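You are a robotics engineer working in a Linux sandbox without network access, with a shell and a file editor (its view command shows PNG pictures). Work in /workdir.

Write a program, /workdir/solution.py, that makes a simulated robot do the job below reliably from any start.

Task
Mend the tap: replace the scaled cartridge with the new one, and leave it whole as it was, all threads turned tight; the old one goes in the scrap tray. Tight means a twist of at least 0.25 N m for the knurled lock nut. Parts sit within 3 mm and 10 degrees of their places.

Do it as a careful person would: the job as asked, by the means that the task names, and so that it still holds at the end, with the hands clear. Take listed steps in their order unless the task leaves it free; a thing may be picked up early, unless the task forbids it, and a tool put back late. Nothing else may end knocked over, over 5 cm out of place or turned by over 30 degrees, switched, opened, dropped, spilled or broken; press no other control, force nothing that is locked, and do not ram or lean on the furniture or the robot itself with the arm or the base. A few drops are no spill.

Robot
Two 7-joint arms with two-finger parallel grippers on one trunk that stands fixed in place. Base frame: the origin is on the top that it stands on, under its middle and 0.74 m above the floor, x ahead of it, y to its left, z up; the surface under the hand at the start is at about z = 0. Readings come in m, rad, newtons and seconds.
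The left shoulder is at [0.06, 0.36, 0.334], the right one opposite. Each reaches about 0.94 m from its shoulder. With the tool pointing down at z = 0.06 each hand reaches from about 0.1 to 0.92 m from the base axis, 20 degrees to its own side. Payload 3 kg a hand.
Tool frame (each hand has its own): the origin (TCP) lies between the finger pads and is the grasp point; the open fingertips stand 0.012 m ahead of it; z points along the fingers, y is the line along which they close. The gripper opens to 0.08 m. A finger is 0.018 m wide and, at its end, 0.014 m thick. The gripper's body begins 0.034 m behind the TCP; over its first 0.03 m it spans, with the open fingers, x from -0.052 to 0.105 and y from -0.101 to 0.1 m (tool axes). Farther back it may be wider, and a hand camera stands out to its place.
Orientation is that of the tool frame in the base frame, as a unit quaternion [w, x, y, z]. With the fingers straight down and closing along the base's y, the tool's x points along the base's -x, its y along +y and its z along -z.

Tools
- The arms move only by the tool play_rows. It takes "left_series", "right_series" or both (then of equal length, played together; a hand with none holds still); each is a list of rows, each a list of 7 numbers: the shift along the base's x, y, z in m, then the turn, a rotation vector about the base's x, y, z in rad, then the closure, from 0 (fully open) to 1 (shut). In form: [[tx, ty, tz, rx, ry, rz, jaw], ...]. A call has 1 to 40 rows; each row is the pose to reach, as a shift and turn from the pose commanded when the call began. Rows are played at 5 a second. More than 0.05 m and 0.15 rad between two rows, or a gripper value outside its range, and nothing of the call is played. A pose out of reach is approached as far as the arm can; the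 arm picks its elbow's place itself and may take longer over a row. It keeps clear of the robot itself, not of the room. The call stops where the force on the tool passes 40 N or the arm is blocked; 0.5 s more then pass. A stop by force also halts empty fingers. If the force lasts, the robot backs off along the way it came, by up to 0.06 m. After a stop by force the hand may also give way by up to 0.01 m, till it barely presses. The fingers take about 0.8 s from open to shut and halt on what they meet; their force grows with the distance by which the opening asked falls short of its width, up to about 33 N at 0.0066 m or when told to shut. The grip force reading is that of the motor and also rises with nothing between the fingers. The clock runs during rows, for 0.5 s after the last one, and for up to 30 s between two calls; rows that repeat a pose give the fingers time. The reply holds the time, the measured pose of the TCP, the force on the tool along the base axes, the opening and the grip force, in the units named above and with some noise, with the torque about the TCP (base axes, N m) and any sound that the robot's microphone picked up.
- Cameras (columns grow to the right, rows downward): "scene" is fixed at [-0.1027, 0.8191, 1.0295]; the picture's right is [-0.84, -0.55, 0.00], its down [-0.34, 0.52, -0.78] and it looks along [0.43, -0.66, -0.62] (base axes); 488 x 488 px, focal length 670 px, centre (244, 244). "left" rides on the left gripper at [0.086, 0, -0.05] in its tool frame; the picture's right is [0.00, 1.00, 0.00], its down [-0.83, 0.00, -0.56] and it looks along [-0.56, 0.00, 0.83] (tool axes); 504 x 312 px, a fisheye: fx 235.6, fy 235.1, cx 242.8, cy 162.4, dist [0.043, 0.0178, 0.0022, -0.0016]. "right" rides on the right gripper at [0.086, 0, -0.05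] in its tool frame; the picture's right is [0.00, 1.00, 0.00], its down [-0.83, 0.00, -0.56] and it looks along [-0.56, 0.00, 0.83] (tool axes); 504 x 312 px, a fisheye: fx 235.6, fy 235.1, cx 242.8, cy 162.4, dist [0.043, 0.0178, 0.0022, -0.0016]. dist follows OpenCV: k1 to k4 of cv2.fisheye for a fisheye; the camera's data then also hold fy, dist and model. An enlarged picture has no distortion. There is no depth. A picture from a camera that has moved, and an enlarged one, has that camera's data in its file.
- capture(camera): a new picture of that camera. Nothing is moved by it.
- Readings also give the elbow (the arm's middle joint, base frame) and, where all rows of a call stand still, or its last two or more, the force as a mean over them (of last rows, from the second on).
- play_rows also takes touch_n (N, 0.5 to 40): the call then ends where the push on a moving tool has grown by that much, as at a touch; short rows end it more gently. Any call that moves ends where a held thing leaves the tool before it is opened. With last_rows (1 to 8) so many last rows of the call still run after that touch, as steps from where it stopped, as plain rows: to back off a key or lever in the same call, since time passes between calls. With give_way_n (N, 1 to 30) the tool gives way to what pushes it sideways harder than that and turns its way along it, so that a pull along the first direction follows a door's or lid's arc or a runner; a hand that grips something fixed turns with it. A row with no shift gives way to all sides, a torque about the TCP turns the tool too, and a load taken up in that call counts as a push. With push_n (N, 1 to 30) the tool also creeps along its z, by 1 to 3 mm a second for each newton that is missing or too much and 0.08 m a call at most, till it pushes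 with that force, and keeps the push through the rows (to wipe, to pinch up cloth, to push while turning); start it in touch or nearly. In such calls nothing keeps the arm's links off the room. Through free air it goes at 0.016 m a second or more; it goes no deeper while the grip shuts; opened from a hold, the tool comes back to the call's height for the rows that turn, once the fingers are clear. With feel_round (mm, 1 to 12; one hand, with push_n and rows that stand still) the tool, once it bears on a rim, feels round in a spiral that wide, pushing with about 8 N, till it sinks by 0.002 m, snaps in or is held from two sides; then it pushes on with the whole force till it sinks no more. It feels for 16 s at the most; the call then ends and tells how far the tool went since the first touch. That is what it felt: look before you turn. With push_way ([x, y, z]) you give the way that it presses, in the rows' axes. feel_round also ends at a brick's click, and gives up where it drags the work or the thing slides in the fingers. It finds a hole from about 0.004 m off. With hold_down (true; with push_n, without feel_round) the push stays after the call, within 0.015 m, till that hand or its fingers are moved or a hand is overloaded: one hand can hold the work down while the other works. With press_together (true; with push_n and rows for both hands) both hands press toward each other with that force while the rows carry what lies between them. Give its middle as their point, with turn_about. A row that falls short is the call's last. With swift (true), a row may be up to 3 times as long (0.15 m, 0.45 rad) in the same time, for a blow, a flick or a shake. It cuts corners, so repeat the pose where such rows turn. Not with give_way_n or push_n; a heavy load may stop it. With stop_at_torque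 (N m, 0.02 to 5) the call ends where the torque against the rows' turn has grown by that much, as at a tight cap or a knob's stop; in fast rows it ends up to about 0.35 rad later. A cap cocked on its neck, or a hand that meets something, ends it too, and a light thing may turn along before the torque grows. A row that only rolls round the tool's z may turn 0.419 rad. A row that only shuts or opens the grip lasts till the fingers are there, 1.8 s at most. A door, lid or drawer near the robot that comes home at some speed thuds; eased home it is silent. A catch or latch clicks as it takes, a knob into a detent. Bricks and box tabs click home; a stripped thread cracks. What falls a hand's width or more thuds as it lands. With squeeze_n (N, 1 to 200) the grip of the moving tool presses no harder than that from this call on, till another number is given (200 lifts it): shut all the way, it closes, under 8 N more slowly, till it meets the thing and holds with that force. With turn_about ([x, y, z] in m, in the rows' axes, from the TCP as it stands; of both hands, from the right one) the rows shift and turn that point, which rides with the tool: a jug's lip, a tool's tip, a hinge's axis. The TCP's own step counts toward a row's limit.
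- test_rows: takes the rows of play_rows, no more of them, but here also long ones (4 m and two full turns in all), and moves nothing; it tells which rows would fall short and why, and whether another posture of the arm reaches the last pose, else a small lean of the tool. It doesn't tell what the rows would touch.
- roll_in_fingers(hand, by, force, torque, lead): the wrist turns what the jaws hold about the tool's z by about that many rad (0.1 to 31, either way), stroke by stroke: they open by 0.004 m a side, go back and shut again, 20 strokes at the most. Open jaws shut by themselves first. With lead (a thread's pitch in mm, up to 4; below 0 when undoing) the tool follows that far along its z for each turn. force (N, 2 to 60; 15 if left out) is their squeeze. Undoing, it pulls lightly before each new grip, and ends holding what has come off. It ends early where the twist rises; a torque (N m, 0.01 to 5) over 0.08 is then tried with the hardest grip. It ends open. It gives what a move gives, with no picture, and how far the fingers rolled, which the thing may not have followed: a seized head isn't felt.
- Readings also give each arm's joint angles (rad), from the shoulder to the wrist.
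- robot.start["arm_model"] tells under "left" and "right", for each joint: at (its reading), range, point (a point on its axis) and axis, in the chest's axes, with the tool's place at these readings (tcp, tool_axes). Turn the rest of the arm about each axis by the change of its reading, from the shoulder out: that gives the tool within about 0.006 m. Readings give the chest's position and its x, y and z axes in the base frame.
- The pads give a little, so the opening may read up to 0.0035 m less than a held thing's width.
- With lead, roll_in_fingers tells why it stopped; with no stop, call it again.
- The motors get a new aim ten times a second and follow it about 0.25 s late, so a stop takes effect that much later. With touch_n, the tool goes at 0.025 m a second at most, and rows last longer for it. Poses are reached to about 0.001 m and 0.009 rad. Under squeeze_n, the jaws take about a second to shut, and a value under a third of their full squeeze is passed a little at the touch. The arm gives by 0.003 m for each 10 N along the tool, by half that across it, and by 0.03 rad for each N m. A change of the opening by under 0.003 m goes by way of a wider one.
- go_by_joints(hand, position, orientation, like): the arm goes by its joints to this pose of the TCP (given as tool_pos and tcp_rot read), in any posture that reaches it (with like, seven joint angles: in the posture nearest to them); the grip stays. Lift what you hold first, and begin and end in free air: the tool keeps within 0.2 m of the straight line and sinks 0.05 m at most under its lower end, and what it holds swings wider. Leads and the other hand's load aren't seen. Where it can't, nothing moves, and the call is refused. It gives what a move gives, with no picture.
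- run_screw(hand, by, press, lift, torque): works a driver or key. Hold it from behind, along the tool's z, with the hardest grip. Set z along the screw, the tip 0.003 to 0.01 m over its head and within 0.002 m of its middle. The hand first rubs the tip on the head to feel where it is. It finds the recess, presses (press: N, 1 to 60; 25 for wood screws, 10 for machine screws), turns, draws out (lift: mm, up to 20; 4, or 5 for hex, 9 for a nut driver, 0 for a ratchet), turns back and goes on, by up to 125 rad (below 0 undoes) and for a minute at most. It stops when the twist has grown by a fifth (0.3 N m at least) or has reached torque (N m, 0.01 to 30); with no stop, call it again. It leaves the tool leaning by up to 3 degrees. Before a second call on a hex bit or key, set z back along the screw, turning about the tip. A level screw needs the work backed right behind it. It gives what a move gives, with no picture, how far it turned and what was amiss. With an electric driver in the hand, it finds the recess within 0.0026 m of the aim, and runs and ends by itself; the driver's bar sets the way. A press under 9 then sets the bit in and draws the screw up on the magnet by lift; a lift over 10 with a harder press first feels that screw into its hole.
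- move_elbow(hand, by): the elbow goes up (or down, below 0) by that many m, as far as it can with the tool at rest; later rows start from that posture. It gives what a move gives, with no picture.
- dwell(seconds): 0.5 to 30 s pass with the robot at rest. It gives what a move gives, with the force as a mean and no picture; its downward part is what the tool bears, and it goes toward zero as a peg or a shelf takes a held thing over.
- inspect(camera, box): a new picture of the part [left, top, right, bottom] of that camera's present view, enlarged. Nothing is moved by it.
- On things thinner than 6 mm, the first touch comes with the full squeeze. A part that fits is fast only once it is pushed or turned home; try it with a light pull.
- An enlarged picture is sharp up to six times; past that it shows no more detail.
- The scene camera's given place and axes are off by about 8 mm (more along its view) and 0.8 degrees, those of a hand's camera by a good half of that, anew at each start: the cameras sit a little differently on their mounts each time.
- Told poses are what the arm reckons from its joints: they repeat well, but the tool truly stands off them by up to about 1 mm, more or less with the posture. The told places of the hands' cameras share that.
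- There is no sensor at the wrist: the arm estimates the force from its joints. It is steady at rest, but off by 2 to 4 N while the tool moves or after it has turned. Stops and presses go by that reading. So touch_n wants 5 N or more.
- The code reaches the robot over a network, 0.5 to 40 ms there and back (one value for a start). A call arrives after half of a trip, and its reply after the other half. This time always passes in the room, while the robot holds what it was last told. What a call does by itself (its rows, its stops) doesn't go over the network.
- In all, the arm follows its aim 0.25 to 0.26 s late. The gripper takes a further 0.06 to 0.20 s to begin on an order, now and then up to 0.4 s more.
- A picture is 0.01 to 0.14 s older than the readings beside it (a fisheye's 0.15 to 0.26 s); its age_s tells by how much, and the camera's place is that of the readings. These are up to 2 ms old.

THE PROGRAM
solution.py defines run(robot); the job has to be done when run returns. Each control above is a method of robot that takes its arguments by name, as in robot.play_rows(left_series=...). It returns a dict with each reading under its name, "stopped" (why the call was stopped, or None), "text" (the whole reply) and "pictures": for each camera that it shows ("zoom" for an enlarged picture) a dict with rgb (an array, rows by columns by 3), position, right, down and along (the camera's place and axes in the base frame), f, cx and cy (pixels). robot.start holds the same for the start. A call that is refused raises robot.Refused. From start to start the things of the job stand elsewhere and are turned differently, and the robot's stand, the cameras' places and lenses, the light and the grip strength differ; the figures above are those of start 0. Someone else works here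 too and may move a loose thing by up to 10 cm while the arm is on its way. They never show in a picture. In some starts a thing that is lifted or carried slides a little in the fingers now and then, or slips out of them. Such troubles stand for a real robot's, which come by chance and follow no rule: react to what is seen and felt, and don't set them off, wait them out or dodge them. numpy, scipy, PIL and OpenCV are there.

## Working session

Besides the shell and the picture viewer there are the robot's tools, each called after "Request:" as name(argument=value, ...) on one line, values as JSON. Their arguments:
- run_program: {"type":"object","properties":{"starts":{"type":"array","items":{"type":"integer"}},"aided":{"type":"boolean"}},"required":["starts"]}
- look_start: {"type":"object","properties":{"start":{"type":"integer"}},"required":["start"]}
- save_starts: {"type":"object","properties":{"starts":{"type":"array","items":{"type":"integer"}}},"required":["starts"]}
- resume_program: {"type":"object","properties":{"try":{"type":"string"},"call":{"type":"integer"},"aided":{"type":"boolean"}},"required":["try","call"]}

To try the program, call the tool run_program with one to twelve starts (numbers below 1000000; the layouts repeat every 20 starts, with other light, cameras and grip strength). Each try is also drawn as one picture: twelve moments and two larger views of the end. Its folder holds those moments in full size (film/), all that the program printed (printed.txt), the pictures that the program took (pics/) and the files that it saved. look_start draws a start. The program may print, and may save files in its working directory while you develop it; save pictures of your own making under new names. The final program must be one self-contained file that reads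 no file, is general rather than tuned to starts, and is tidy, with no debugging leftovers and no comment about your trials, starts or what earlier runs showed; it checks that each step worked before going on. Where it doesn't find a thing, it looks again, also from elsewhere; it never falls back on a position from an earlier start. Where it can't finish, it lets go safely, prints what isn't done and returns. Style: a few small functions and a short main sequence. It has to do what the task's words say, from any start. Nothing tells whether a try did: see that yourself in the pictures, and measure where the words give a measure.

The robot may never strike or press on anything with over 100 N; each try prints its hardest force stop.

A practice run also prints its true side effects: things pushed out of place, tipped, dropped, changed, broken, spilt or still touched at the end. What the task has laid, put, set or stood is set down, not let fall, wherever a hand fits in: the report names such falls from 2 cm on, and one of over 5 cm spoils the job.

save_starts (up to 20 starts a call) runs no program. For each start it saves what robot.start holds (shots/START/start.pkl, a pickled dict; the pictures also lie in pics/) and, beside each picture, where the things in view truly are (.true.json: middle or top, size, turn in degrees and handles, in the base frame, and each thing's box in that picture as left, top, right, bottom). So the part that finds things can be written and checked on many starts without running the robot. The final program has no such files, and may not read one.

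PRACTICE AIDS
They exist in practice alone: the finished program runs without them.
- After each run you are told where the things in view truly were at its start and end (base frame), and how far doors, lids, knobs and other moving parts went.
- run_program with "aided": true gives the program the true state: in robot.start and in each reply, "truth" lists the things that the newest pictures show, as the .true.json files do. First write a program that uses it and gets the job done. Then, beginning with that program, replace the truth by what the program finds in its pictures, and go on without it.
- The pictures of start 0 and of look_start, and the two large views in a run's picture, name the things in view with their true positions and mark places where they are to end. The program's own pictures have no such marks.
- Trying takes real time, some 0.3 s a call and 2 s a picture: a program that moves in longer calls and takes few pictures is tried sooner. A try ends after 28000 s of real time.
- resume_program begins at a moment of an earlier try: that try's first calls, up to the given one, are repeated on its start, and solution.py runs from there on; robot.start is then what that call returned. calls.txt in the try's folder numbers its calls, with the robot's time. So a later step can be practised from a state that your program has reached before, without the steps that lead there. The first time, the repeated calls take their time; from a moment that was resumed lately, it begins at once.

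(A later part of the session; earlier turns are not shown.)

```bash
cd /workdir && ls && wc -l src/*.py && cat src/a_model.py src/b_vision.py
```

```text
__pycache__
aided.py
dbg.py
dev.py
main.py
pics
runs
shots
solution.py
spy.py
src
start0
tools
  176 src/a_model.py
  165 src/b_vision.py
  106 src/c_hand.py
  109 src/d_plan.py
  137 src/e_find.py
  230 src/f_job.py
  923 total
"""Replace the cartridge of a basin tap: strip the tap, swap the cartridge, build the tap up again.

Poses are 4 x 4 matrices in the base frame, in metres. A thing's own frame has its origin under
its foot, z up its axis and -x toward its spout, handle or lug. Shapes are given in millimetres.
"""
from dataclasses import dataclass

import cv2
import numpy as np
from scipy import ndimage
from scipy.optimize import least_squares
from scipy.spatial import cKDTree
from scipy.spatial.transform import Rotation

MM = 0.001
X, Y, Z = np.eye(3)
inv, norm = np.linalg.inv, np.linalg.norm


class Failed(Exception):
    """A step did not work."""


# ---------------------------------------------------------------------------------- geometry

def frame(place=(0, 0, 0), yaw=0.0, pitch=0.0, roll=0.0):
    pose = np.eye(4)
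    pose[:3, :3] = Rotation.from_euler('ZYX', [yaw, pitch, roll]).as_matrix()
    pose[:3, 3] = place
    return pose


def moved(pose, points):
    return np.asarray(points) @ pose[:3, :3].T + pose[:3, 3]


def raised(pose, height):
    return frame(height * Z) @ pose


def wrap(angle, period=2 * np.pi):
    return (angle + period / 2) % period - period / 2


def yaw_of(pose):
    return np.arctan2(pose[1, 0], pose[0, 0])


def tilt_of(pose):
    return np.arccos(np.clip(pose[2, 2], -1, 1))


def grid(*axes):
    return np.stack(np.meshgrid(*axes, indexing='ij'), -1).reshape(-1, len(axes))


class Solid:
    """An upright body of one colour with a profile of (radius, height) from foot to top.

    It is round, or, if `longer` is given, a block whose half length exceeds its half width by that much.
    edges: points on its edges, each with its direction and the normals of the faces that meet there.
    """

    def __init__(self, colour, *profile, at=(0, 0), longer=None):
        self.colour, self.round = colour, longer is None
        profile, centre, extra = np.array(profile) * MM, np.r_[at, 0] * MM, (longer or 0) * MM * X
        self.radius = profile[:, 0].max()
        self.foot, self.top = centre + profile[profile[:, 0] == self.radius][[0, -1], 1:] * Z
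        self.axis = np.linspace(self.foot, self.top, 2 + min(12, int(norm(self.top - self.foot) / (2 * MM))))[1:-1]
        index = np.arange(32)
        turn = index * np.pi / 16 if self.round else index // 8 * np.pi / 2
        out = np.c_[np.cos(turn), np.sin(turn), 0 * turn]
        along = np.cross(Z, out)
        rim = out if self.round else out + along * (index[:, None] % 8 - 3.5) / 4
        faces = [dz * out - dr * Z for dr, dz in [(1, 0), *np.diff(profile, axis=0), (-1, 0)]]
        edges = [np.stack([centre + (r + extra) * rim + z * Z, along, *faces[i:i + 2]], 1)
                 for i, (r, z) in enumerate(profile)]
        edges += [[(p + (n + d) * (self.radius + extra), Z, n, d) for n, d in zip(out[::8], along[::8])]
                  for p in self.axis if not self.round]
        self.edges = np.float32(np.concatenate(edges).transpose(1, 2, 0)).copy()
        self.skin = np.vstack([self.edges[0].T, *(p + (self.radius + extra) * rim for p in self.axis[1::3])])

    def outline(self, eyes):
        """For each eye: edge points, their directions, and which of them face it. Points are columns here."""
        points, directions, *normals = self.edges
        yield points, directions, np.any([eyes @ normal > (points * normal).sum(0) for normal in normals], 0)
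        if self.round:
            x, y, _ = (eyes - self.foot).T
            ratio = self.radius / np.maximum(np.hypot(x, y), self.radius)
            turns = np.arctan2(y, x) + np.outer((-1, 1), np.arccos(ratio))
            flanks = self.radius * np.dstack([np.cos(turns), np.sin(turns), 0 * turns])[..., None] + self.axis.T
            yield np.float32(np.dstack(flanks)), np.float32(Z[:, None]), ratio[:, None] < 1

    def hides(self, points, eyes):
        """Whether this cylinder stands between these points (columns) and each eye."""
        x, y, z = np.moveaxis(points - np.float32(self.foot[:, None]), -2, 0)
        dx, dy, dz = np.moveaxis(eyes[..., None] - points + 1e-9, -2, 0)
        one, other = -z / dz, (float(self.top[2] - self.foot[2]) - z) / dz
        enter, leave = np.maximum(np.minimum(one, other), 0), np.maximum(one, other)
        nearest = np.clip(-(x * dx + y * dy) / (dx * dx + dy * dy), enter, leave)
        return (leave > 1e-3) & ((x + nearest * dx) ** 2 + (y + nearest * dy) ** 2 < (0.98 * self.radius) ** 2)


@dataclass
class Hold:
    """Where a part is gripped, in mm: how high on its axis, with the TCP how far back, and how wide it is there."""
    height: float
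    back: float
    width: float
    square: bool = False

    @property
    def opening(self):
        return (self.width + 14) * MM


@dataclass(eq=False)
class Thing:
    name: str
    solids: list
    holds: list = ()
    seat: float = 0.0       # height of its foot in the finished tap
    alike: int = 1          # at how many turns round its axis it looks the same (0: at all)
    pose: np.ndarray = None
    seen: bool = False      # whether it was seen at that pose

    def __post_init__(self):
        self.skin = np.vstack([solid.skin for solid in self.solids])
        self.box = np.array([self.skin.min(0), self.skin.max(0)])
        self.middle = self.box.mean(0)
        self.radius = norm(self.skin - self.middle, axis=1).max()

    @property
    def place(self):
        return moved(self.pose, self.middle)


def cartridge(name, body, neck, stem):
    solids = [Solid(body, (13.7, 0), (14.9, 1.2), (14.9, 31.7)),
              Solid(neck, (3, 16), (3, 30), at=(-16.3, 0), longer=-1.5),
              Solid(neck, (10, 32), (10, 53.7), (9, 54.8)),
              Solid(stem, (3.85, 55), (3.85, 72.6), longer=0)]
    return Thing(name, solids, [Hold(65, 3.5, 7.5, True), Hold(45, 3, 20)], 0.066)


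OLD = cartridge('scaled cartridge', 'brown', 'brown', 'brown')
NEW = cartridge('new cartridge', 'blue', 'grey', 'brass')
WASHER = Thing('thrust ring', [Solid('grey', (11.4, 0), (14.9, 0), (14.9, 7.7), (10.4, 8))],
               [Hold(4, 9.5, 29.2)], 0.098, 0)
NUT = Thing('knurled lock nut', [Solid('brass', (19, 0), (21, 0), (22, 1), (22, 31.8), (21, 32.8), (10.9, 32.9))],
            [Hold(26, 5, 43.3), Hold(12, 5, 43.3)], 0.077, 0)
RING = Thing('heat limit ring', [Solid('red', (11.4, 0), (15.4, 0), (15.4, 8.4), (10.4, 8.9))],
             [Hold(4.5, 9.2, 30.3)], 0.110, 0)
DOME = Thing('dome cover', [Solid('grey', (23, 0), (25.4, 0), (25.4, 43), (23.6, 48.8), (12.4, 51.4))],
             [Hold(33, 3, 50.6), Hold(18, 3, 50.6)], 0.074, 0)
ADAPTER = Thing('stem adapter', [Solid('black', (5.5, 0), (7.35, 0), (7.35, 21.4), (4.3, 21.8), longer=0)],
                [Hold(14, 5, 14.4, True), Hold(9, 5, 14.4, True)], 0.121, 4)
LEVER = Thing('tap lever', [Solid('grey', (20, 0), (20, 22.4), (18, 24.4)), Solid('grey', (8.3, 0), longer=0),
                            Solid('grey', (8.7, 18.5), (8.7, 22), at=(-45.5, 0), longer=17.8),
                            Solid('red', (2.3, 24.6), at=(-8, 5)), Solid('blue', (2.3, 24.6), at=(-8, -5))],
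              [Hold(11, 3.5, 39.8), Hold(6, 5, 39.8)], 0.1284)
TRAY = Thing('scrap tray', [Solid('red', (49, 0), (50, 29.5), (47.5, 29.5), longer=15)], alike=2)
TAP = Thing('tap', [Solid('blue', (7, 12), at=(96, -21), longer=2), Solid('red', (7, 12), at=(96, 21), longer=2),
                    Solid('grey', (45, 0), (45, 16), longer=-5), Solid('grey', (25.4, 16), (25.4, 74)),
                    *(Solid('grey', (10, 4), at=(0, y), longer=1) for y in (-54, 54)),
                    *(Solid(None, (7, 14), at=(66, y), longer=18) for y in (-15, 15)),
                    Solid(None, (11, 40), (11, 59), (5, 66), at=(-66, 0), longer=32), Solid(None, (18, 88))])
ROOM = Thing('robot and clutter',
             [Solid(None, (52, 0), (52, 60), at=(15, 0)), Solid(None, (27, 85), (27, 107), longer=46),
              *(Solid(None, (18, z), (18, z + 150)) for z in (107, 257, 407)),
              *(Solid(None, (100, 0), (100, 400), at=(50, y)) for y in (-360, 360))], pose=frame())
STACK = [WASHER, NUT, RING, DOME, ADAPTER, LEVER]       # what sits on the cartridge, from the bottom up
THINGS = [ROOM, TAP, TRAY, OLD, NEW, *STACK]
DOTS = np.array([[-9, 5, 152.6], [-9, -5, 152.6]]) * MM  # the lever's red and blue dot, in the tap's frame
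TRAY_FLOOR = 4 * MM
THREAD_PITCH, THREAD_TURNS = 1.5 * MM, 3


# ------------------------------------------------------------------------------------ vision

BINS = 12
SLIDE = (1, 1, 0, 0, 0, 1)      # which of x, y, z and the turns about them a fit may change
UPRIGHT = (1, 1, 1, 0, 0, 1)
ANYHOW = (1, 1, 1, 1, 1, 1)
STANDING = Rotation.from_euler('Z', grid(range(0, 360, 5)), degrees=True).as_matrix()
FALLEN = Rotation.from_euler('ZYZ', grid(range(0, 360, 10), (90, 90, 180), range(0, 360, 45)), degrees=True).as_matrix()
random = np.random.default_rng(0)
TUMBLED = Rotation.random(3000, random).as_matrix()


class View:
    """A picture with its camera's pose, its colour masks and its edges, sorted by direction."""

    def __init__(self, picture, pose, white, distance):
        self.pose, self.f, self.scale = pose, float(picture['f']), picture['f'] / distance
        self.centre = np.array([picture['cx'], picture['cy']]) - 0.5
        self.rgb = cv2.GaussianBlur(np.float32(picture['rgb'] / white), (0, 0), np.clip(self.scale * 0.3 * MM, 0.7, 1.5))
        r, g, b = (self.rgb + 0.02).transpose(2, 0, 1)
        grey = (r < 1.25 * b) & (b < 1.25 * r)
        self.masks = dict(red=(r > 1.4 * g) & (r * b > g * g), brass=(g > 1.3 * b) & (r > g), blue=b > 1.3 * r,
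                          brown=(r > 1.2 * b) & (r < 1.6 * g), grey=grey, black=grey & (g < 1))
        dx, dy = (cv2.Sobel(1000 * np.log(self.rgb + 0.3), -1, *order) for order in ((1, 0), (0, 1)))
        slope = dx + 1j * dy
        slope = np.take_along_axis(slope, abs(slope).argmax(2)[..., None], 2)
        noise = np.percentile(abs(slope), 30) + 2
        ridge = cv2.Canny(np.int16(dx), np.int16(dy), 2.5 * noise, 5 * noise, L2gradient=True) > 0
        strength = abs(slope[ridge]) / (abs(slope[ridge]) + 5 * noise)
        off = wrap(np.angle(1j * slope[ridge]) - np.arange(BINS) * np.pi / BINS, np.pi)
        self.edges, self.maps = np.zeros((*ridge.shape, BINS), np.uint8), {}
        self.edges[ridge] = 100 * strength * np.clip(1.4 - abs(off) / 0.35, 0, 1)

    def pixels(self, points):
        seen = moved(inv(self.pose), points)
        return self.centre + self.f * seen[..., :2] / seen[..., 2:]

    def edges_on(self, colour):
        return self.edges * cv2.dilate(np.uint8(self.masks[colour]), np.ones((7, 7)))[..., None]

    def evidence(self, colour, tolerance, points, directions):
        """How strong (up to 1) an edge runs this way near each point on something of this colour, less what chance gives."""
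        size = 2 * round(tolerance * self.scale / 2) + 1
        stride = 1 + size // 5
        if (colour, size) not in self.maps:
            near = cv2.dilate(self.edges_on(colour), np.ones((max(size, 3),) * 2), borderType=cv2.BORDER_REPLICATE)
            near = np.int8((cv2.blur(near, (size + 2,) * 2) - cv2.blur(near, (8 * size + 1,) * 2) // 2)[::stride, ::stride])
            near[[0, -1]] = near[:, [0, -1]] = 0
            self.maps[colour, size] = near
        pixels = [(float(centre) + self.f * point) / stride for centre, point in zip(self.centre, points)]
        return at_pixels(self.maps[colour, size], *pixels, np.int16(directions * (BINS / np.pi) + BINS + 0.5) % BINS) / 100


def at_pixels(image, columns, rows, *rest):
    rows, columns = (np.clip(index + 0.5, 0, size - 1).astype(int) for index, size in zip((rows, columns), image.shape))
    return image[rows, columns, *rest]


def match(thing, poses, views, tolerance):
    """For each pose: the mean strength of the pictures' edges along the thing's visible edges."""
    if len(poses) > 200:
        return np.concatenate([match(thing, some, views, tolerance) for some in np.array_split(poses, 2)])
    total, count = np.zeros(len(poses)), np.full(len(poses), 10.0 * len(views))
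    for view in views:
        turn, shift = np.dsplit(np.float32(inv(view.pose)[:3] @ poses), [3])
        eyes = -(turn * shift).sum(1)
        for solid in (solid for solid in thing.solids if solid.colour):
            for points, directions, visible in solid.outline(eyes):
                for other in thing.solids:
                    if other is not solid and other.round and len(other.axis):
                        visible = visible & ~other.hides(points, eyes)
                (x, y, z), (dx, dy, dz) = (turn @ points + shift).swapaxes(0, 1), (turn @ directions).swapaxes(0, 1)
                dx, dy = dx - x / z * dz, dy - y / z * dz
                weight = visible * np.minimum(1, 2 * np.sqrt(dx * dx + dy * dy))
                total += np.vecdot(weight, view.evidence(solid.colour, tolerance, (x / z, y / z), np.arctan2(dy, dx)))
                count += weight.sum(1)
    return total / count


def fit(thing, guesses, views, free, tolerance=4 * MM):
    """Climb from the best guesses, in ever smaller random steps, to the pose that matches best; with its score."""
    poses, finest = np.reshape(guesses, (-1, 4, 4)), max(0.25 * MM, 1 / views[0].scale)
    scores = match(thing, poses, views, tolerance)
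    poses = np.resize(poses[np.argsort(-scores)], (min(40, max(8, len(poses))), 4, 4))
    for step, keep in zip(np.geomspace(tolerance, finest / 3, 16), np.geomspace(len(poses), 2, 16)):
        jolts = random.normal(0, step / 2, (len(poses), 10 * sum(free), 6)) * free
        jolts[:, 0] = 0
        tries = poses.repeat(jolts.shape[1], 0)
        shifts, turns = jolts.reshape(-1, 2, 3).transpose(1, 0, 2)
        if not thing.alike:
            turns = turns - tries[:, :3, 2] * np.vecdot(turns, tries[:, :3, 2])[:, None]
        middles = tries[:, :3, :3] @ thing.middle + tries[:, :3, 3]
        tries[:, :3, :3] = Rotation.from_rotvec(turns * 1.5 / thing.radius).as_matrix() @ tries[:, :3, :3]
        tries[:, :3, 3] = middles + shifts - tries[:, :3, :3] @ thing.middle
        level = finest * 2 ** np.ceil(np.log2(max(step / finest, 1)) - 0.3)
        scores = match(thing, tries, views, level).reshape(len(poses), -1)
        best = tries.reshape(len(poses), -1, 4, 4)[np.arange(len(poses)), scores.argmax(1)]
        poses = best[np.argsort(-scores.max(1))[:round(keep)]]
    return poses[0], scores.max()


def guesses(thing, views, centre, span, turns, supports=None):
    """Poses with these turns that put the thing's first solid where the views show edges of its colour.

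    They rest on the table or, if points of other things are given as supports, on or against those.
    """
    solid = thing.solids[0]
    anchor, size = (solid.skin.min(0) + solid.skin.max(0)) / 2, norm(np.ptp(solid.skin, axis=0))
    across = np.arange(-span, span, 4 * MM)
    heights = anchor[2:] if supports is None else np.arange(0.008, 0.18, 5 * MM)
    places = grid(centre[0] + across, centre[1] + across, heights)
    chance = np.ones(len(places))
    for view in views:
        window = int(size * view.scale)
        edges = cv2.blur(np.float32(view.edges_on(solid.colour).max(2) > 50), (window, window)) * window / 2
        edges[[0, -1]] = edges[:, [0, -1]] = 0
        chance *= np.clip(at_pixels(edges, *view.pixels(places).T), 1e-3, 1) ** 3
    places = places[random.choice(len(places), 200000, p=chance / chance.sum())]
    which = random.integers(len(turns), size=len(places))
    depth = -(turns[:, 2] @ (thing.skin - anchor).T).min(1)[which]
    if supports is None:
        places[:, 2] = depth
    else:
        borne = (places[:, 2] > depth - 3 * MM) & (cKDTree(supports).query(places, distance_upper_bound=size)[0] < size / 2)
        places, which = places[borne], which[borne]
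    poses = np.tile(np.eye(4), (min(len(places), 12000), 1, 1))
    poses[:, :3, :3] = turns[which[:len(poses)]]
    poses[:, :3, 3] = places[:len(poses)] - poses[:, :3, :3] @ anchor
    return poses


def find_dots(view, expected):
    """Pixels of the lever's red and blue dot, which may be pale with glare."""
    half = -np.diff(view.pixels(expected), axis=0)[0] / 2
    radius, warmth = 2.6 * MM * view.scale, view.rgb[..., 0] - view.rgb[..., 2]
    spots = cv2.GaussianBlur(warmth, (0, 0), 0.5 * radius) - cv2.GaussianBlur(warmth, (0, 0), 1.2 * radius)
    pairs = np.minimum(ndimage.shift(spots, -half[::-1], order=0), -ndimage.shift(spots, half[::-1], order=0))
    pixels = grid(*map(np.arange, warmth.shape))[:, ::-1]
    dots = pixels[pairs.argmax()] + [half, -half]
    for dot, tint in 2 * list(zip(dots, (warmth.ravel(), -warmth.ravel()))):
        away = norm(pixels - dot, axis=1) / radius
        inside, around = np.median(tint[away < 0.4]), np.median(tint[(away > 1.3) & (away < 1.7)])
        share = np.clip(((tint - around) / (inside - around + 1e-9) - 0.3) / 0.4, 1e-9, 1)
        dot[:] = np.average(pixels, 0, share * (away < 1.6))
    return dots


def find_clutter(views):
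    """Points on the large things that stand at the back of the table, and on all that was not seen to be bare."""
    xs, ys = np.arange(0, 0.8, 0.01), np.arange(-0.7, 0.7, 0.01)
    cells = grid(xs, ys, [0])
    covered = np.ones(len(cells), bool)
    for view in views:
        r, g, b = cv2.blur(view.rgb, (5, 5)).transpose(2, 0, 1)
        smooth = ~ndimage.binary_dilation(view.edges.max(2) > 52, iterations=3)
        regions, _ = ndimage.label(smooth & (r < 1.05 * b) & (b < 1.15 * r) & (g > 0.5))
        regions[[0, -1]] = regions[:, [0, -1]] = 0
        covered &= at_pixels(regions, *view.pixels(cells).T) != np.bincount(regions[regions > 0]).argmax()
    covered = covered.reshape(len(xs), len(ys))
    large = ndimage.binary_dilation(ndimage.grey_opening(covered, 17), iterations=5, mask=covered)
    inward = ndimage.distance_transform_edt(large).ravel() * 0.01
    cells[:, 2] = 1.8 * inward
    return cells[(inward > 0) & (inward < 0.15) & (cells[:, 0] > 0.25)]
```

```bash
cd /workdir && cat src/c_hand.py src/d_plan.py
```

```text
# -------------------------------------------------------------------------------------- hand

# A hand's pose is that of its TCP, unturned when the fingers point down and the camera is toward -x.
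TOOL = frame(pitch=np.pi)
CAMERA = frame((-0.086, 0, 0.05), np.pi / 2, 0, np.pi - 0.5973)
STRAIGHT_DOWN = 0.6             # the pitch at which the camera looks straight down
SWING = 2.6                     # how far the wrist turns to either side of its middle
SHUT, OPEN = 0.0, 0.08
BODY = MM * np.array([[(-22, -101, 34), (22, 101, 105)], [(-106, -15, 48), (-22, 15, 90)],
                      [(22, -18, 47), (52, 18, 82)], [(-44, -44, 105), (44, 44, 260)]])
FINGER = MM * np.array([[(-9, 0, -12), (9, 16, 10)], [(-11, 0, 10), (11, 28, 34)]])


class Hand:
    def __init__(self, robot, side):
        self.robot, self.side, self.reply = robot, side, robot.start
        self.sign = 1 if side == 'left' else -1
        self.shoulder = np.array([0.06, 0.36 * self.sign])
        self.lens = robot.start['pictures'][side]
        self.camera, self.white, self.opening = CAMERA, None, OPEN
        self.load = self.hold = self.grasp = None   # what it holds, where, and its pose in that part's frame

    def read(self, name):
        return np.array(self.reply[f'{self.side}_{name}'])

    @property
    def pose(self):
        tool = frame(self.read('tool_pos'))
        tool[:3, :3] = Rotation.from_quat(self.read('tcp_rot'), scalar_first=True).as_matrix()
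        return tool @ TOOL

    def reach(self, place):
        return norm(place[..., :2] - self.shoulder, axis=-1)

    def middle_yaw(self, pose):
        """The yaw at which the wrist stands in the middle of its range."""
        x, y = pose[:2, 3] - self.shoulder
        return np.arctan2(y, x) - self.sign * np.pi / 4

    def coordinates(self, pose):
        yaw, pitch, roll = Rotation.from_matrix(pose[:3, :3]).as_euler('ZYX')
        middle = self.middle_yaw(pose)
        return np.r_[pose[:3, 3], middle + wrap(yaw - middle), pitch, roll]

    def path(self, poses, step, turn):
        points = [self.coordinates(poses[0])]
        for goal in map(self.coordinates, poses[1:]):
            way = goal - points[-1]
            count = int(max(norm(way[:3]) / step, abs(way[3:]).sum() / turn))
            points += list(np.linspace(points[-1], goal, count + 2)[1:])
        return [frame(point[:3], *point[3:]) for point in points]

    def rows(self, path):
        rows = [np.zeros(7)]
        for pose in path[1:]:
            turn = Rotation.from_matrix(pose[:3, :3] @ path[0][:3, :3].T).as_rotvec()
            other_way = turn * (1 - 2 * np.pi / max(norm(turn), 1e-9))
            turn = other_way if norm(turn - rows[-1][3:6]) > np.pi else turn
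            rows.append(np.r_[(pose - path[0])[:3, 3], turn, 1 - self.opening / OPEN])
        return {f'{self.side}_series': np.array(rows[1:]).tolist()}

    def play(self, path, **options):
        """Whether the whole path was played."""
        for first in range(0, len(path) - 1, 40):
            self.reply = self.robot.play_rows(**self.rows(path[first:first + 41]), **options)
            if self.reply['stopped']:
                return False
        return True

    def go(self, *goals, step=0.04, turn=0.13, **options):
        return self.play(self.path([self.pose, *goals], step, turn), **options)

    def can_reach(self, goals):
        return 'short' not in self.robot.test_rows(**self.rows(self.path([self.pose, *goals], 0.5, 1.0)))['text']

    def go_exactly(self, goal):
        for _ in range(3):
            if norm((goal - self.pose)[:3, 3]) > 0.25 * MM:
                self.go(goal, step=0.01)

    def grip(self, opening):
        self.opening = min(opening, OPEN)
        self.play([self.pose] * 2)

    def spans(self, hold):
        return abs(self.read('width') - hold.width * MM) < 2 * MM

    def rest(self):
        self.reply = self.robot.dwell(seconds=0.5)

    def look(self, point, radius):
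        """An enlarged view of what lies within radius of the point, once the arm has settled."""
        self.rest()
        pose, lens = self.pose @ self.camera, self.lens
        seen = moved(inv(pose), point)
        matrix = np.array([[lens['f'], 0, lens['cx']], [0, lens['fy'], lens['cy']], [0, 0, 1]])
        pixel = cv2.fisheye.distortPoints(seen[None, None, :2] / seen[2], matrix, np.array(lens['dist'])).ravel()
        size = np.array(lens['rgb'].shape[1::-1])
        half = int(np.clip(lens['f'] * np.arctan(radius / norm(seen)), size[0] / 12, size[1] / 2))
        pixel = np.clip(pixel, half, size - half).astype(int)
        picture = self.robot.inspect(camera=self.side, box=np.r_[pixel - half, pixel + half].tolist())['pictures']['zoom']
        if self.white is None:
            self.white = np.median(picture['rgb'], (0, 1))
        return View(picture, pose, self.white, seen[2])


# ---------------------------------------------------------------------------------- planning

def obstacles(ignored=None):
    return np.vstack([moved(thing.pose, thing.skin) for thing in THINGS if thing is not ignored])


def hand_boxes(opening):
    finger = FINGER + opening / 2 * Y
    return np.vstack([BODY, finger, finger * (1, -1, 1)])


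def gap(boxes, points):
    """How far the nearest point is from the boxes, each given by two opposite corners."""
    points = points[norm(points, axis=1) < 0.25, None]
    return (abs(points - boxes.mean(1)) - np.ptp(boxes, axis=1) / 2).max(2).min(initial=1)


def headroom(boxes, pose):
    """How high above the table the boxes are at this pose."""
    return (moved(pose, boxes.mean(1))[:, 2] - np.ptp(boxes, axis=1) @ abs(pose[2, :3]) / 2).min()


def is_clear(hand, pose, points):
    """Whether the hand and its load keep well off the table and these points."""
    bodies = [(hand_boxes(hand.opening), pose)]
    if hand.load:
        bodies.append((hand.load.box[None], pose @ inv(hand.grasp)))
    return all(min(gap(boxes, moved(inv(at), points)), headroom(boxes, at)) > 12 * MM for boxes, at in bodies)


def travel(hand, goal):
    """Go up, across and down to the goal, no higher than the things on the way demand."""
    points, ends = obstacles(hand.load), (hand.pose, goal)
    for height in max(pose[2, 3] for pose in ends) + np.arange(0, 0.25, 0.02):
        corners = [raised(pose, height - pose[2, 3]) for pose in ends]
        if all(is_clear(hand, pose, points) for pose in hand.path(corners, 0.02, 0.2)):
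            break
    if not hand.go(*corners, goal, step=0.025 if hand.load else 0.04):
        raise Failed(hand.reply['stopped'])


def grasps(part):
    """The ways to hold the part as it lies, each as a cost, a hold and the hand's pose in the part's frame."""
    for rank, hold in enumerate(part.holds):
        boxes = hand_boxes((hold.width + 4) * MM)
        level = 0 if hold.square or tilt_of(part.pose) < 0.2 else yaw_of(part.pose.T)
        for spin, lean in np.radians(grid(np.arange(0, 360, 90 if hold.square else 15), np.arange(-120, 121, 10))):
            grasp = frame(hold.height * MM * Z, level + spin, lean) @ frame(hold.back * MM * Z)
            if tilt_of(part.pose @ grasp) < 1.1 and gap(boxes, moved(inv(grasp), part.skin)) > 1 * MM:
                yield rank + abs(lean) + 0.1 * abs(np.sin(spin)) * bool(part.alike), hold, grasp


def plan(hand, part, targets, ways):
    """The least awkward way to hold the part, and target to take it to, that leaves the hand room at both ends."""
    def strain(pose):
        return tilt_of(pose) ** 2 + 0.03 * abs(yaw_of(pose)) + (wrap(yaw_of(pose) - hand.middle_yaw(pose)) / 2.9) ** 20

    options = [(cost + strain(part.pose @ grasp) + strain(target @ grasp) + 0.05 * rank ** 0.5, hold, grasp, target)
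               for cost, hold, grasp in ways for rank, target in enumerate(targets) if tilt_of(target @ grasp) < 1.3]
    points, best, least = obstacles(part), None, np.inf
    for cost, hold, grasp, target in sorted(options, key=lambda option: option[0]):
        boxes, ends = hand_boxes(hold.opening), [part.pose @ grasp, target @ grasp]
        if cost < least and min(headroom(boxes, pose) for pose in ends) > 1 * MM:
            room = min(gap(boxes, moved(inv(pose), points)) for pose in ends)
            cost += max(0, 8 * MM - room) / (30 * MM)
            way = [raised(ends[0], 0.1), ends[0], raised(ends[0], 0.1), raised(ends[1], 0.1), ends[1]]
            if cost < least and room > 0 and hand.can_reach(way):
                best, least = (hold, grasp, target), cost
    return best


def turned(pose, count=12):
    """The pose as it is, and then turned farther and farther round its own axis."""
    return [pose @ frame(yaw=turn) for turn in sorted(wrap(np.arange(count) * 2 * np.pi / count), key=abs)]


def distance_across(points, places):
    return cKDTree(points[:, :2]).query(places[..., :2])[0]


def parking_places(hand, part):
    """Poses at the free spot of the table that is nearest to the tap and easy to reach."""
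    spots = grid(np.arange(0.14, 0.55, 0.02), np.arange(-0.4, 0.4, 0.02), [0])
    room = distance_across(obstacles(part), spots) - norm(part.skin[:, :2], axis=1).max()
    lacks = 0.05 - room, 0.13 - distance_across(ROOM.skin, spots), abs(hand.reach(spots) - 0.54) - 0.14
    cost = 10 * np.maximum(lacks, 0).sum(0) + norm(spots - TAP.pose[:3, 3], axis=1)
    return turned(frame(spots[cost.argmin()], yaw_of(part.pose)))


def tray_places():
    spots = moved(TRAY.pose, grid(np.arange(-30, 31, 5) * MM, np.arange(-20, 21, 5) * MM, [TRAY_FLOOR]))
    merit = distance_across(obstacles(OLD), spots) - 0.1 * norm(spots - TRAY.place, axis=1)
    return turned(frame(spots[merit.argmax()]))


def seat_of(part):
    return raised(TAP.pose, part.seat)


def seats(part):
    """The ways in which the part may rest on the tap: the nut also sits loose on its thread."""
    rises = [0, THREAD_TURNS * THREAD_PITCH] if part is NUT else [0]
    return [pose for rise in rises for pose in turned(raised(seat_of(part), rise), part.alike or 1)]


def is_on_tap(part):
    return norm((part.pose - TAP.pose)[:2, 3]) < 0.02 and part.place[2] > 0.07
```

```bash
cd /workdir && cat src/e_find.py src/f_job.py
```

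```text
# ----------------------------------------------------------------------------------- finding

HIGH = 0.42         # a height at which the hands clear everything on the table
SURE = 0.2          # the least score of a match that is believed


def withdraw(hand):
    hand.go(raised(hand.pose, HIGH - hand.pose[2, 3]), frame((0.33, 0.62 * hand.sign, HIGH)))


def set_tap(pose):
    TAP.pose = pose
    for part in (OLD, *STACK):
        part.pose, part.seen = seat_of(part), True


def survey(hands):
    """Find the tap, the tray, the new cartridge and the clutter roughly, from high up."""
    views, found = [], {TAP: [], TRAY: [], NEW: []}
    for x in (0.42, 0.34, 0.5):
        for hand in hands:
            for y in (0.26, 0.05):
                hand.go(frame((x, y * hand.sign, HIGH), 0, STRAIGHT_DOWN))
                view = hand.look(moved(hand.pose @ CAMERA, 0.41 * Z), 0.33)
                views.append(view)
                for thing, fits in found.items():
                    fits.append(fit(thing, guesses(thing, [view], view.pose[:3, 3], 0.35, STANDING), [view], SLIDE, 8 * MM))
            withdraw(hand)
        best = {thing: max(fits, key=lambda result: result[1]) for thing, fits in found.items()}
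        if min(score for _, score in best.values()) > SURE:
            ROOM.skin = np.vstack([ROOM.skin, find_clutter(views)])
            TRAY.pose, NEW.pose = best[TRAY][0], best[NEW][0]
            return set_tap(best[TAP][0])
    raise Failed('the tap, the tray and the new cartridge were not all found')


def calibrate(hand):
    """Sight the lever's two dots from many sides to learn the tap's exact pose and how the camera sits on the hand."""
    def misses(unknown):
        camera, dots = CAMERA @ frame(unknown[4:7], *unknown[7:]), moved(frame(unknown[:3], unknown[3]), DOTS)
        seen = np.array([moved(inv(pose @ camera), dots) for pose in poses])
        return np.r_[np.ravel(seen[..., :2] - seen[..., 2:] * rays), 0.3 * unknown[2], 0.03 * unknown[4:7], 0.01 * unknown[7:]] / MM

    poses, rays, start = [], [], np.r_[TAP.pose[:3, 3], yaw_of(TAP.pose), np.zeros(6)]
    for x, y, z, turn, pitch in [(0, 0, 0.3, 0, 0), (0, 0, 0.2, 2, 0), (0, 0, 0.2, 1, 0), (0, 0.05, 0.19, 0, 0),
                                 (0, -0.05, 0.19, 0, 0), (0.05, 0, 0.19, 0, 0), (0, 0, 0.19, 0, 0.4), (0, 0, 0.2, 0, 0),
                                 (0, 0, 0.17, 0, 0)]:
        hand.go(frame(TAP.pose[:3, 3] + (x, y, z), -hand.sign * turn * np.pi / 2, pitch))
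        dots = moved(TAP.pose, DOTS)
        view = hand.look(dots.mean(0), 0.03 if poses else 0.05)
        poses.append(hand.pose)
        rays.append((find_dots(view, dots) - view.centre) / view.f)
        solved = least_squares(misses, start, x_scale=MM, loss='soft_l1', f_scale=0.2)
        set_tap(frame((*solved.x[:2], 0), solved.x[3]))
    print('CAL', solved.x.round(4), norm(solved.fun[:36].reshape(-1, 4), axis=1).round(2))  #dbg
    if np.median(abs(solved.fun)) > 0.3:
        raise Failed('the dots on the lever were not seen clearly')
    hand.camera = CAMERA @ frame(solved.x[4:7], *solved.x[7:])


def hover(hand, eye):
    """Bring the camera, looking straight down, to this place or to the first clear one above it."""
    hand.opening, points = OPEN, obstacles()
    goal = frame(eye, 0, STRAIGHT_DOWN) @ frame(-CAMERA[:3, 3])
    goals = (raised(goal, height) for height in np.arange(0, HIGH - goal[2, 3], 0.02))
    goal = next((pose for pose in goals if is_clear(hand, raised(pose, -0.03), points) and hand.can_reach([pose])),
                raised(goal, HIGH - goal[2, 3]))
    travel(hand, goal)


def confirm(hand, thing):
    """Look whether the thing is about where it should be; correct its pose and return by how much."""
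    view = hand.look(thing.place, thing.radius + 0.015)
    pose, score = fit(thing, thing.pose, [view], SLIDE)
    thing.seen, shift = score > SURE, norm((pose - thing.pose)[:3, 3])
    DBG('confirm', thing, pose, score, [view])  #dbg
    if thing.seen:
        thing.pose = pose
    return shift


def examine(hand, thing, place):
    """Look at this place from three sides and find the thing near it, however it lies."""
    views = []
    for aside in ((0.09, 0), (0, 0.09), (0, -0.09)):
        hover(hand, np.maximum(place + (*aside, 0.2), (0.1, -1, 0)))
        views.append(hand.look(place, thing.radius + 0.045))
    pose, score = pose_in(views, thing, place)
    DBG('examine', thing, pose, score, views, place)  #dbg
    if score > SURE:
        thing.pose, thing.seen = pose, True


def pose_in(views, thing, place):
    """The pose near this place that fits the views best, and its score; a plain upright one is preferred."""
    def best(starts, free):
        pose, _ = fit(thing, starts, views, free)
        return fit(thing, turned(pose, 72 if thing.alike else 1), views, free, 2 * MM)

    upright = best([*guesses(thing, views, place, 0.05, STANDING), *seats(thing)], SLIDE)
    if thing is TRAY:
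        return upright
    fallen = best(guesses(thing, views, place, 0.05, FALLEN), ANYHOW)
    propped = best([upright[0], *guesses(thing, views, place, 0.05, TUMBLED, obstacles(thing))], ANYHOW)
    other = max(fallen, propped, key=lambda result: result[1])
    print('   kinds %.2f %.2f %.2f' % (upright[1], fallen[1], propped[1]), end='')  #dbg
    return other if other[1] > 1.2 * upright[1] else upright


def search(hand, thing):
    """Find a thing that is not where it was: first close to there, then at the likeliest places on the table."""
    last = thing.place
    examine(hand, thing, last * (1, 1, 0.8))
    for eye in ((*last[:2], 0.5), (0.3, last[1] + 0.2, 0.5), (0.3, last[1] - 0.2, 0.5), (0.45, 0, 0.5)):
        if thing.seen:
            return
        hover(hand, np.maximum(eye, (0.25, -1, 0)))
        view = hand.look(np.multiply(eye, (1, 1, 0)), 0.2)
        pose, score = fit(thing, guesses(thing, [view], eye, 0.2, STANDING), [view], SLIDE, 6 * MM)
        DBG('wide', thing, pose, score, [view])  #dbg
        examine(hand, thing, moved(pose, thing.middle))
    if not thing.seen:
        raise Failed(f'the {thing.name} was not found')


def check_table(hand):
    """See that every loose thing is still in its place, and find those that are not."""
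    loose = [thing for thing in THINGS[2:] if thing.seen and not is_on_tap(thing)]
    if loose:
        hover(hand, (0.3, np.mean([thing.place[1] for thing in loose]), 0.42))
    for thing in loose:
        confirm(hand, thing)
    for thing in THINGS[2:]:
        if not thing.seen:
            search(hand, thing)


# ---------------------------------------------------------------------------------- handling

SLOW = 1.5 * MM     # a row's length where parts meet
NUT_GRIP = 0.1095   # the TCP's height while it turns the nut, with the palm just over the stem
TWIST = 0.32        # N m


def height_above(part, pose):
    """By how much the part has to rise from this pose to be over all that stands in or by it."""
    points, skin = obstacles(part), moved(pose, part.skin)
    return points[distance_across(skin, points) < 12 * MM, 2].max(initial=skin[:, 2].min()) - skin[:, 2].min()


def approach(hand, part, grasp):
    """Bring the open fingers round the part, once it's seen to lie still."""
    for _ in range(3):
        travel(hand, raised(part.pose @ grasp, 0.05))
        shift = confirm(hand, part)
        if shift < 2 * MM or not part.seen:
            break
    if shift > 2 * MM or not part.seen:
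        raise Failed('it is not where it was')
    hand.go_exactly(raised(part.pose @ grasp, 0.04))
    if not hand.go(part.pose @ grasp, step=2 * SLOW, touch_n=8):
        raise Failed('the hand met something on the way down')
    hand.go_exactly(part.pose @ grasp)


def lift(hand, part):
    """Draw the held part slowly up till it's free; if it stands under something, out from under that first."""
    points, skin, way = obstacles(part), moved(part.pose, part.skin), [raised(hand.pose, 3 * MM)]
    over = points[(distance_across(skin, points) < 5 * MM) & (points[:, 2] > part.place[2])]
    if len(over) and not is_on_tap(part):
        away = (part.place - over.mean(0)) * (1, 1, 0)
        way.append(frame(0.012 * away / norm(away)) @ way[0])
    if not hand.go(*way, raised(way[-1], height_above(part, part.pose) + 0.01), step=2 * SLOW):
        hand.load = None
        raise Failed(hand.reply['stopped'])


def pick(hand, part, hold, grasp):
    hand.opening = hold.opening
    approach(hand, part, grasp)
    grasp = inv(part.pose) @ hand.pose
    centred = grasp @ frame(Y * moved(inv(grasp), hold.height * MM * Z))
    hand.grip(SHUT)
    if not hand.spans(hold):
        raise Failed('the fingers did not close on it')
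    hand.load, hand.hold, hand.grasp = part, hold, centred
    lift(hand, part)


def check_grip(hand):
    """See whether the part has slid or turned in the fingers, and allow for that."""
    part = hand.load
    view = hand.look(moved(hand.pose @ inv(hand.grasp), part.middle), part.radius + 0.015)
    part.pose = hand.pose @ inv(hand.grasp)
    if not hand.spans(hand.hold):
        raise Failed('it is no longer in the fingers')
    slips = [frame(-z * Z, 0, pitch) for z, pitch in grid(np.arange(0, 9, 2) * MM, np.arange(-0.4, 0.41, 0.1))]
    pose, score = fit(part, hand.pose @ slips @ inv(hand.grasp), [view], ANYHOW, 2 * MM)
    DBG('in hand', part, pose, score, [view])  #dbg
    slip = inv(hand.pose) @ pose @ hand.grasp
    shift, turn = slip[:3, 3] * (1, 0, 1), Rotation.from_matrix(slip[:3, :3]).as_euler('ZYX') * (not hand.hold.square, 1, 0)
    if score > SURE:
        hand.grasp = hand.grasp @ inv(frame(shift * (abs(shift) > 2 * MM), *turn * (abs(turn) > 0.045)))


def put(hand, target):
    """Lower the held part to the target till it bears there, and let go."""
    part, entry = hand.load, height_above(hand.load, target) + 8 * MM
    on_tap = target[2, 3] > 0.06
    travel(hand, raised(target @ hand.grasp, entry + 0.01))
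    check_grip(hand)
    goal = target @ hand.grasp
    hand.go_exactly(raised(goal, entry))
    for _ in range(3):
        hand.go(raised(goal, -8 * MM), step=SLOW, touch_n=(25 if part is DOME else 10) if on_tap else 6)
        print('   put', part.name, ((hand.pose - goal)[:3, 3] / MM).round(1), hand.read('wrist_force'))  #dbg
        if not hand.spans(hand.hold):
            raise Failed('it is no longer in the fingers')
        if (hand.pose - goal)[2, 3] < 4 * MM:
            hand.grip(hand.hold.opening)
            hand.load, part.pose = None, target
            return
        if on_tap:
            hand.play([hand.pose] * 6, push_n=10, feel_round=3, push_way=[0, 0, -1])
    raise Failed('it did not go all the way down')


def step_back(hand, part):
    """Lift the open hand off the part and see that it stays."""
    hand.go(raised(hand.pose, 0.05), step=0.01)
    if confirm(hand, part) > 2 * MM and is_on_tap(part) or not part.seen:
        raise Failed('it did not stay where it was put')


def carry(hand, part, targets):
    chosen = plan(hand, part, targets, grasps(part))
    if not chosen:
        raise Failed('there is no way to grip it')
    hold, grasp, target = chosen
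    print('PLAN', part.name, hold, hand.coordinates(part.pose @ grasp).round(3), hand.coordinates(target @ grasp).round(3))  #dbg
    pick(hand, part, hold, grasp)
    put(hand, target)
    step_back(hand, part)


def grip_nut(hand, yaw):
    """Take hold of the nut with the wrist this far from the middle of its range."""
    hand.grip(NUT.holds[0].opening + 4 * MM)
    goal = frame(TAP.pose[:3, 3] + NUT_GRIP * Z, hand.middle_yaw(TAP.pose) + yaw)
    hand.go(goal, turn=0.3, swift=True)
    hand.go_exactly(goal)
    hand.grip(SHUT)
    if not hand.spans(NUT.holds[0]):
        raise Failed('the fingers did not close on it')


def run_nut(hand, turns):
    """Run the nut along its thread, stroke by stroke; anticlockwise undoes it."""
    strokes = int(np.ceil(abs(turns) * np.pi / SWING))
    for _ in range(strokes):
        grip_nut(hand, -np.pi * turns / strokes)
        place = TAP.pose[:3, 3] + (NUT_GRIP + THREAD_PITCH * turns / strokes) * Z
        if not hand.go(frame(place, hand.middle_yaw(TAP.pose) + np.pi * turns / strokes), turn=0.22, swift=True):
            raise Failed(hand.reply['stopped'])


def twist_reached(hand):
    grip_nut(hand, 1.5)
    hand.reply = hand.robot.roll_in_fingers(hand=hand.side, by=3, force=25, torque=TWIST, lead=THREAD_PITCH / MM)
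    print('   twist', TRUE(NUT))  #dbg
    return 'torque asked for' in (hand.reply['stopped'] or '')


def let_go(hand):
    """Get the hand free and clear; set down what it still holds."""
    hand.rest()
    part = hand.load
    if part:
        part.pose = hand.pose @ inv(hand.grasp)
    if part and hand.spans(hand.hold):
        lift(hand, part)
        part.pose = hand.pose @ inv(hand.grasp)
        chosen = plan(hand, part, parking_places(hand, part), [(0, hand.hold, hand.grasp)])
        if not chosen:
            raise Failed('there is nowhere to set it down')
        put(hand, chosen[2])
    elif hand.opening == SHUT and hand.read('width') > 3 * MM:
        hand.grip(hand.read('width') + 0.01)
    hand.load = None
    if hand.pose[2, 3] < 0.25:
        hand.go(raised(hand.pose, 0.07), step=0.01)


# --------------------------------------------------------------------------------------- job

def nut_is_down():
    return norm((NUT.pose - seat_of(NUT))[:3, 3]) < 3 * MM


def take_off(hand, part):
    if part is NUT and nut_is_down():
        hand.opening = OPEN
        approach(hand, NUT, frame((NUT_GRIP - NUT.pose[2, 3]) * Z, -yaw_of(NUT.pose)))
        run_nut(hand, THREAD_TURNS + 1)
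        hand.grip(OPEN)
        NUT.pose = raised(seat_of(NUT), THREAD_TURNS * THREAD_PITCH)
        step_back(hand, NUT)
    if is_on_tap(part):
        carry(hand, part, parking_places(hand, part))


def scrap(hand, part):
    carry(hand, part, tray_places())


def put_on(hand, part):
    seat = raised(seat_of(part), THREAD_TURNS * THREAD_PITCH * (part is NUT))
    carry(hand, part, turned(seat, part.alike or 12))


def tighten(hand, nut):
    hand.opening = OPEN
    approach(hand, nut, frame((NUT_GRIP - nut.pose[2, 3]) * Z, -yaw_of(nut.pose)))
    if not nut_is_down():
        run_nut(hand, 0.25 - THREAD_TURNS)
    tight = any(twist_reached(hand) and twist_reached(hand) for _ in range(6))
    hand.grip(OPEN)
    nut.pose = seat_of(nut)
    step_back(hand, nut)
    if not tight:
        raise Failed('it did not get tight')


def persist(hand, step, part):
    """Do the step; after a mishap, look how things lie and do it again."""
    for attempt in range(6):
        try:
            print('STEP', step.__name__, part.name, hand.robot.n, hand.reply['time_s'])  #dbg
            if attempt:
                let_go(hand)
            check_table(hand)
            return step(hand, part)
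        except Failed as mishap:
            print(f'{part.name}: {mishap}')
            part.seen = False
    raise Failed(f'gave up on the {part.name}')


def run(robot):
    hands = [Hand(robot, side) for side in ('left', 'right')]
    steps = [*((take_off, part) for part in STACK[::-1]), (scrap, OLD), *((put_on, part) for part in (NEW, *STACK))]
    steps.insert(steps.index((put_on, NUT)) + 1, (tighten, NUT))
    try:
        for hand in hands:
            withdraw(hand)
        survey(hands)
        hand = min(hands, key=lambda arm: max(abs(arm.reach(thing.place) - 0.53) for thing in (TAP, TRAY, NEW)))
        calibrate(hand)
        while steps:
            persist(hand, *steps[0])
            del steps[0]
    except (Failed, robot.Refused) as reason:
        print(f'Stopped: {reason}. Not done:', ', '.join(f'{step.__name__} {part.name}' for step, part in steps))
    for hand in hands:
        withdraw(hand)
```

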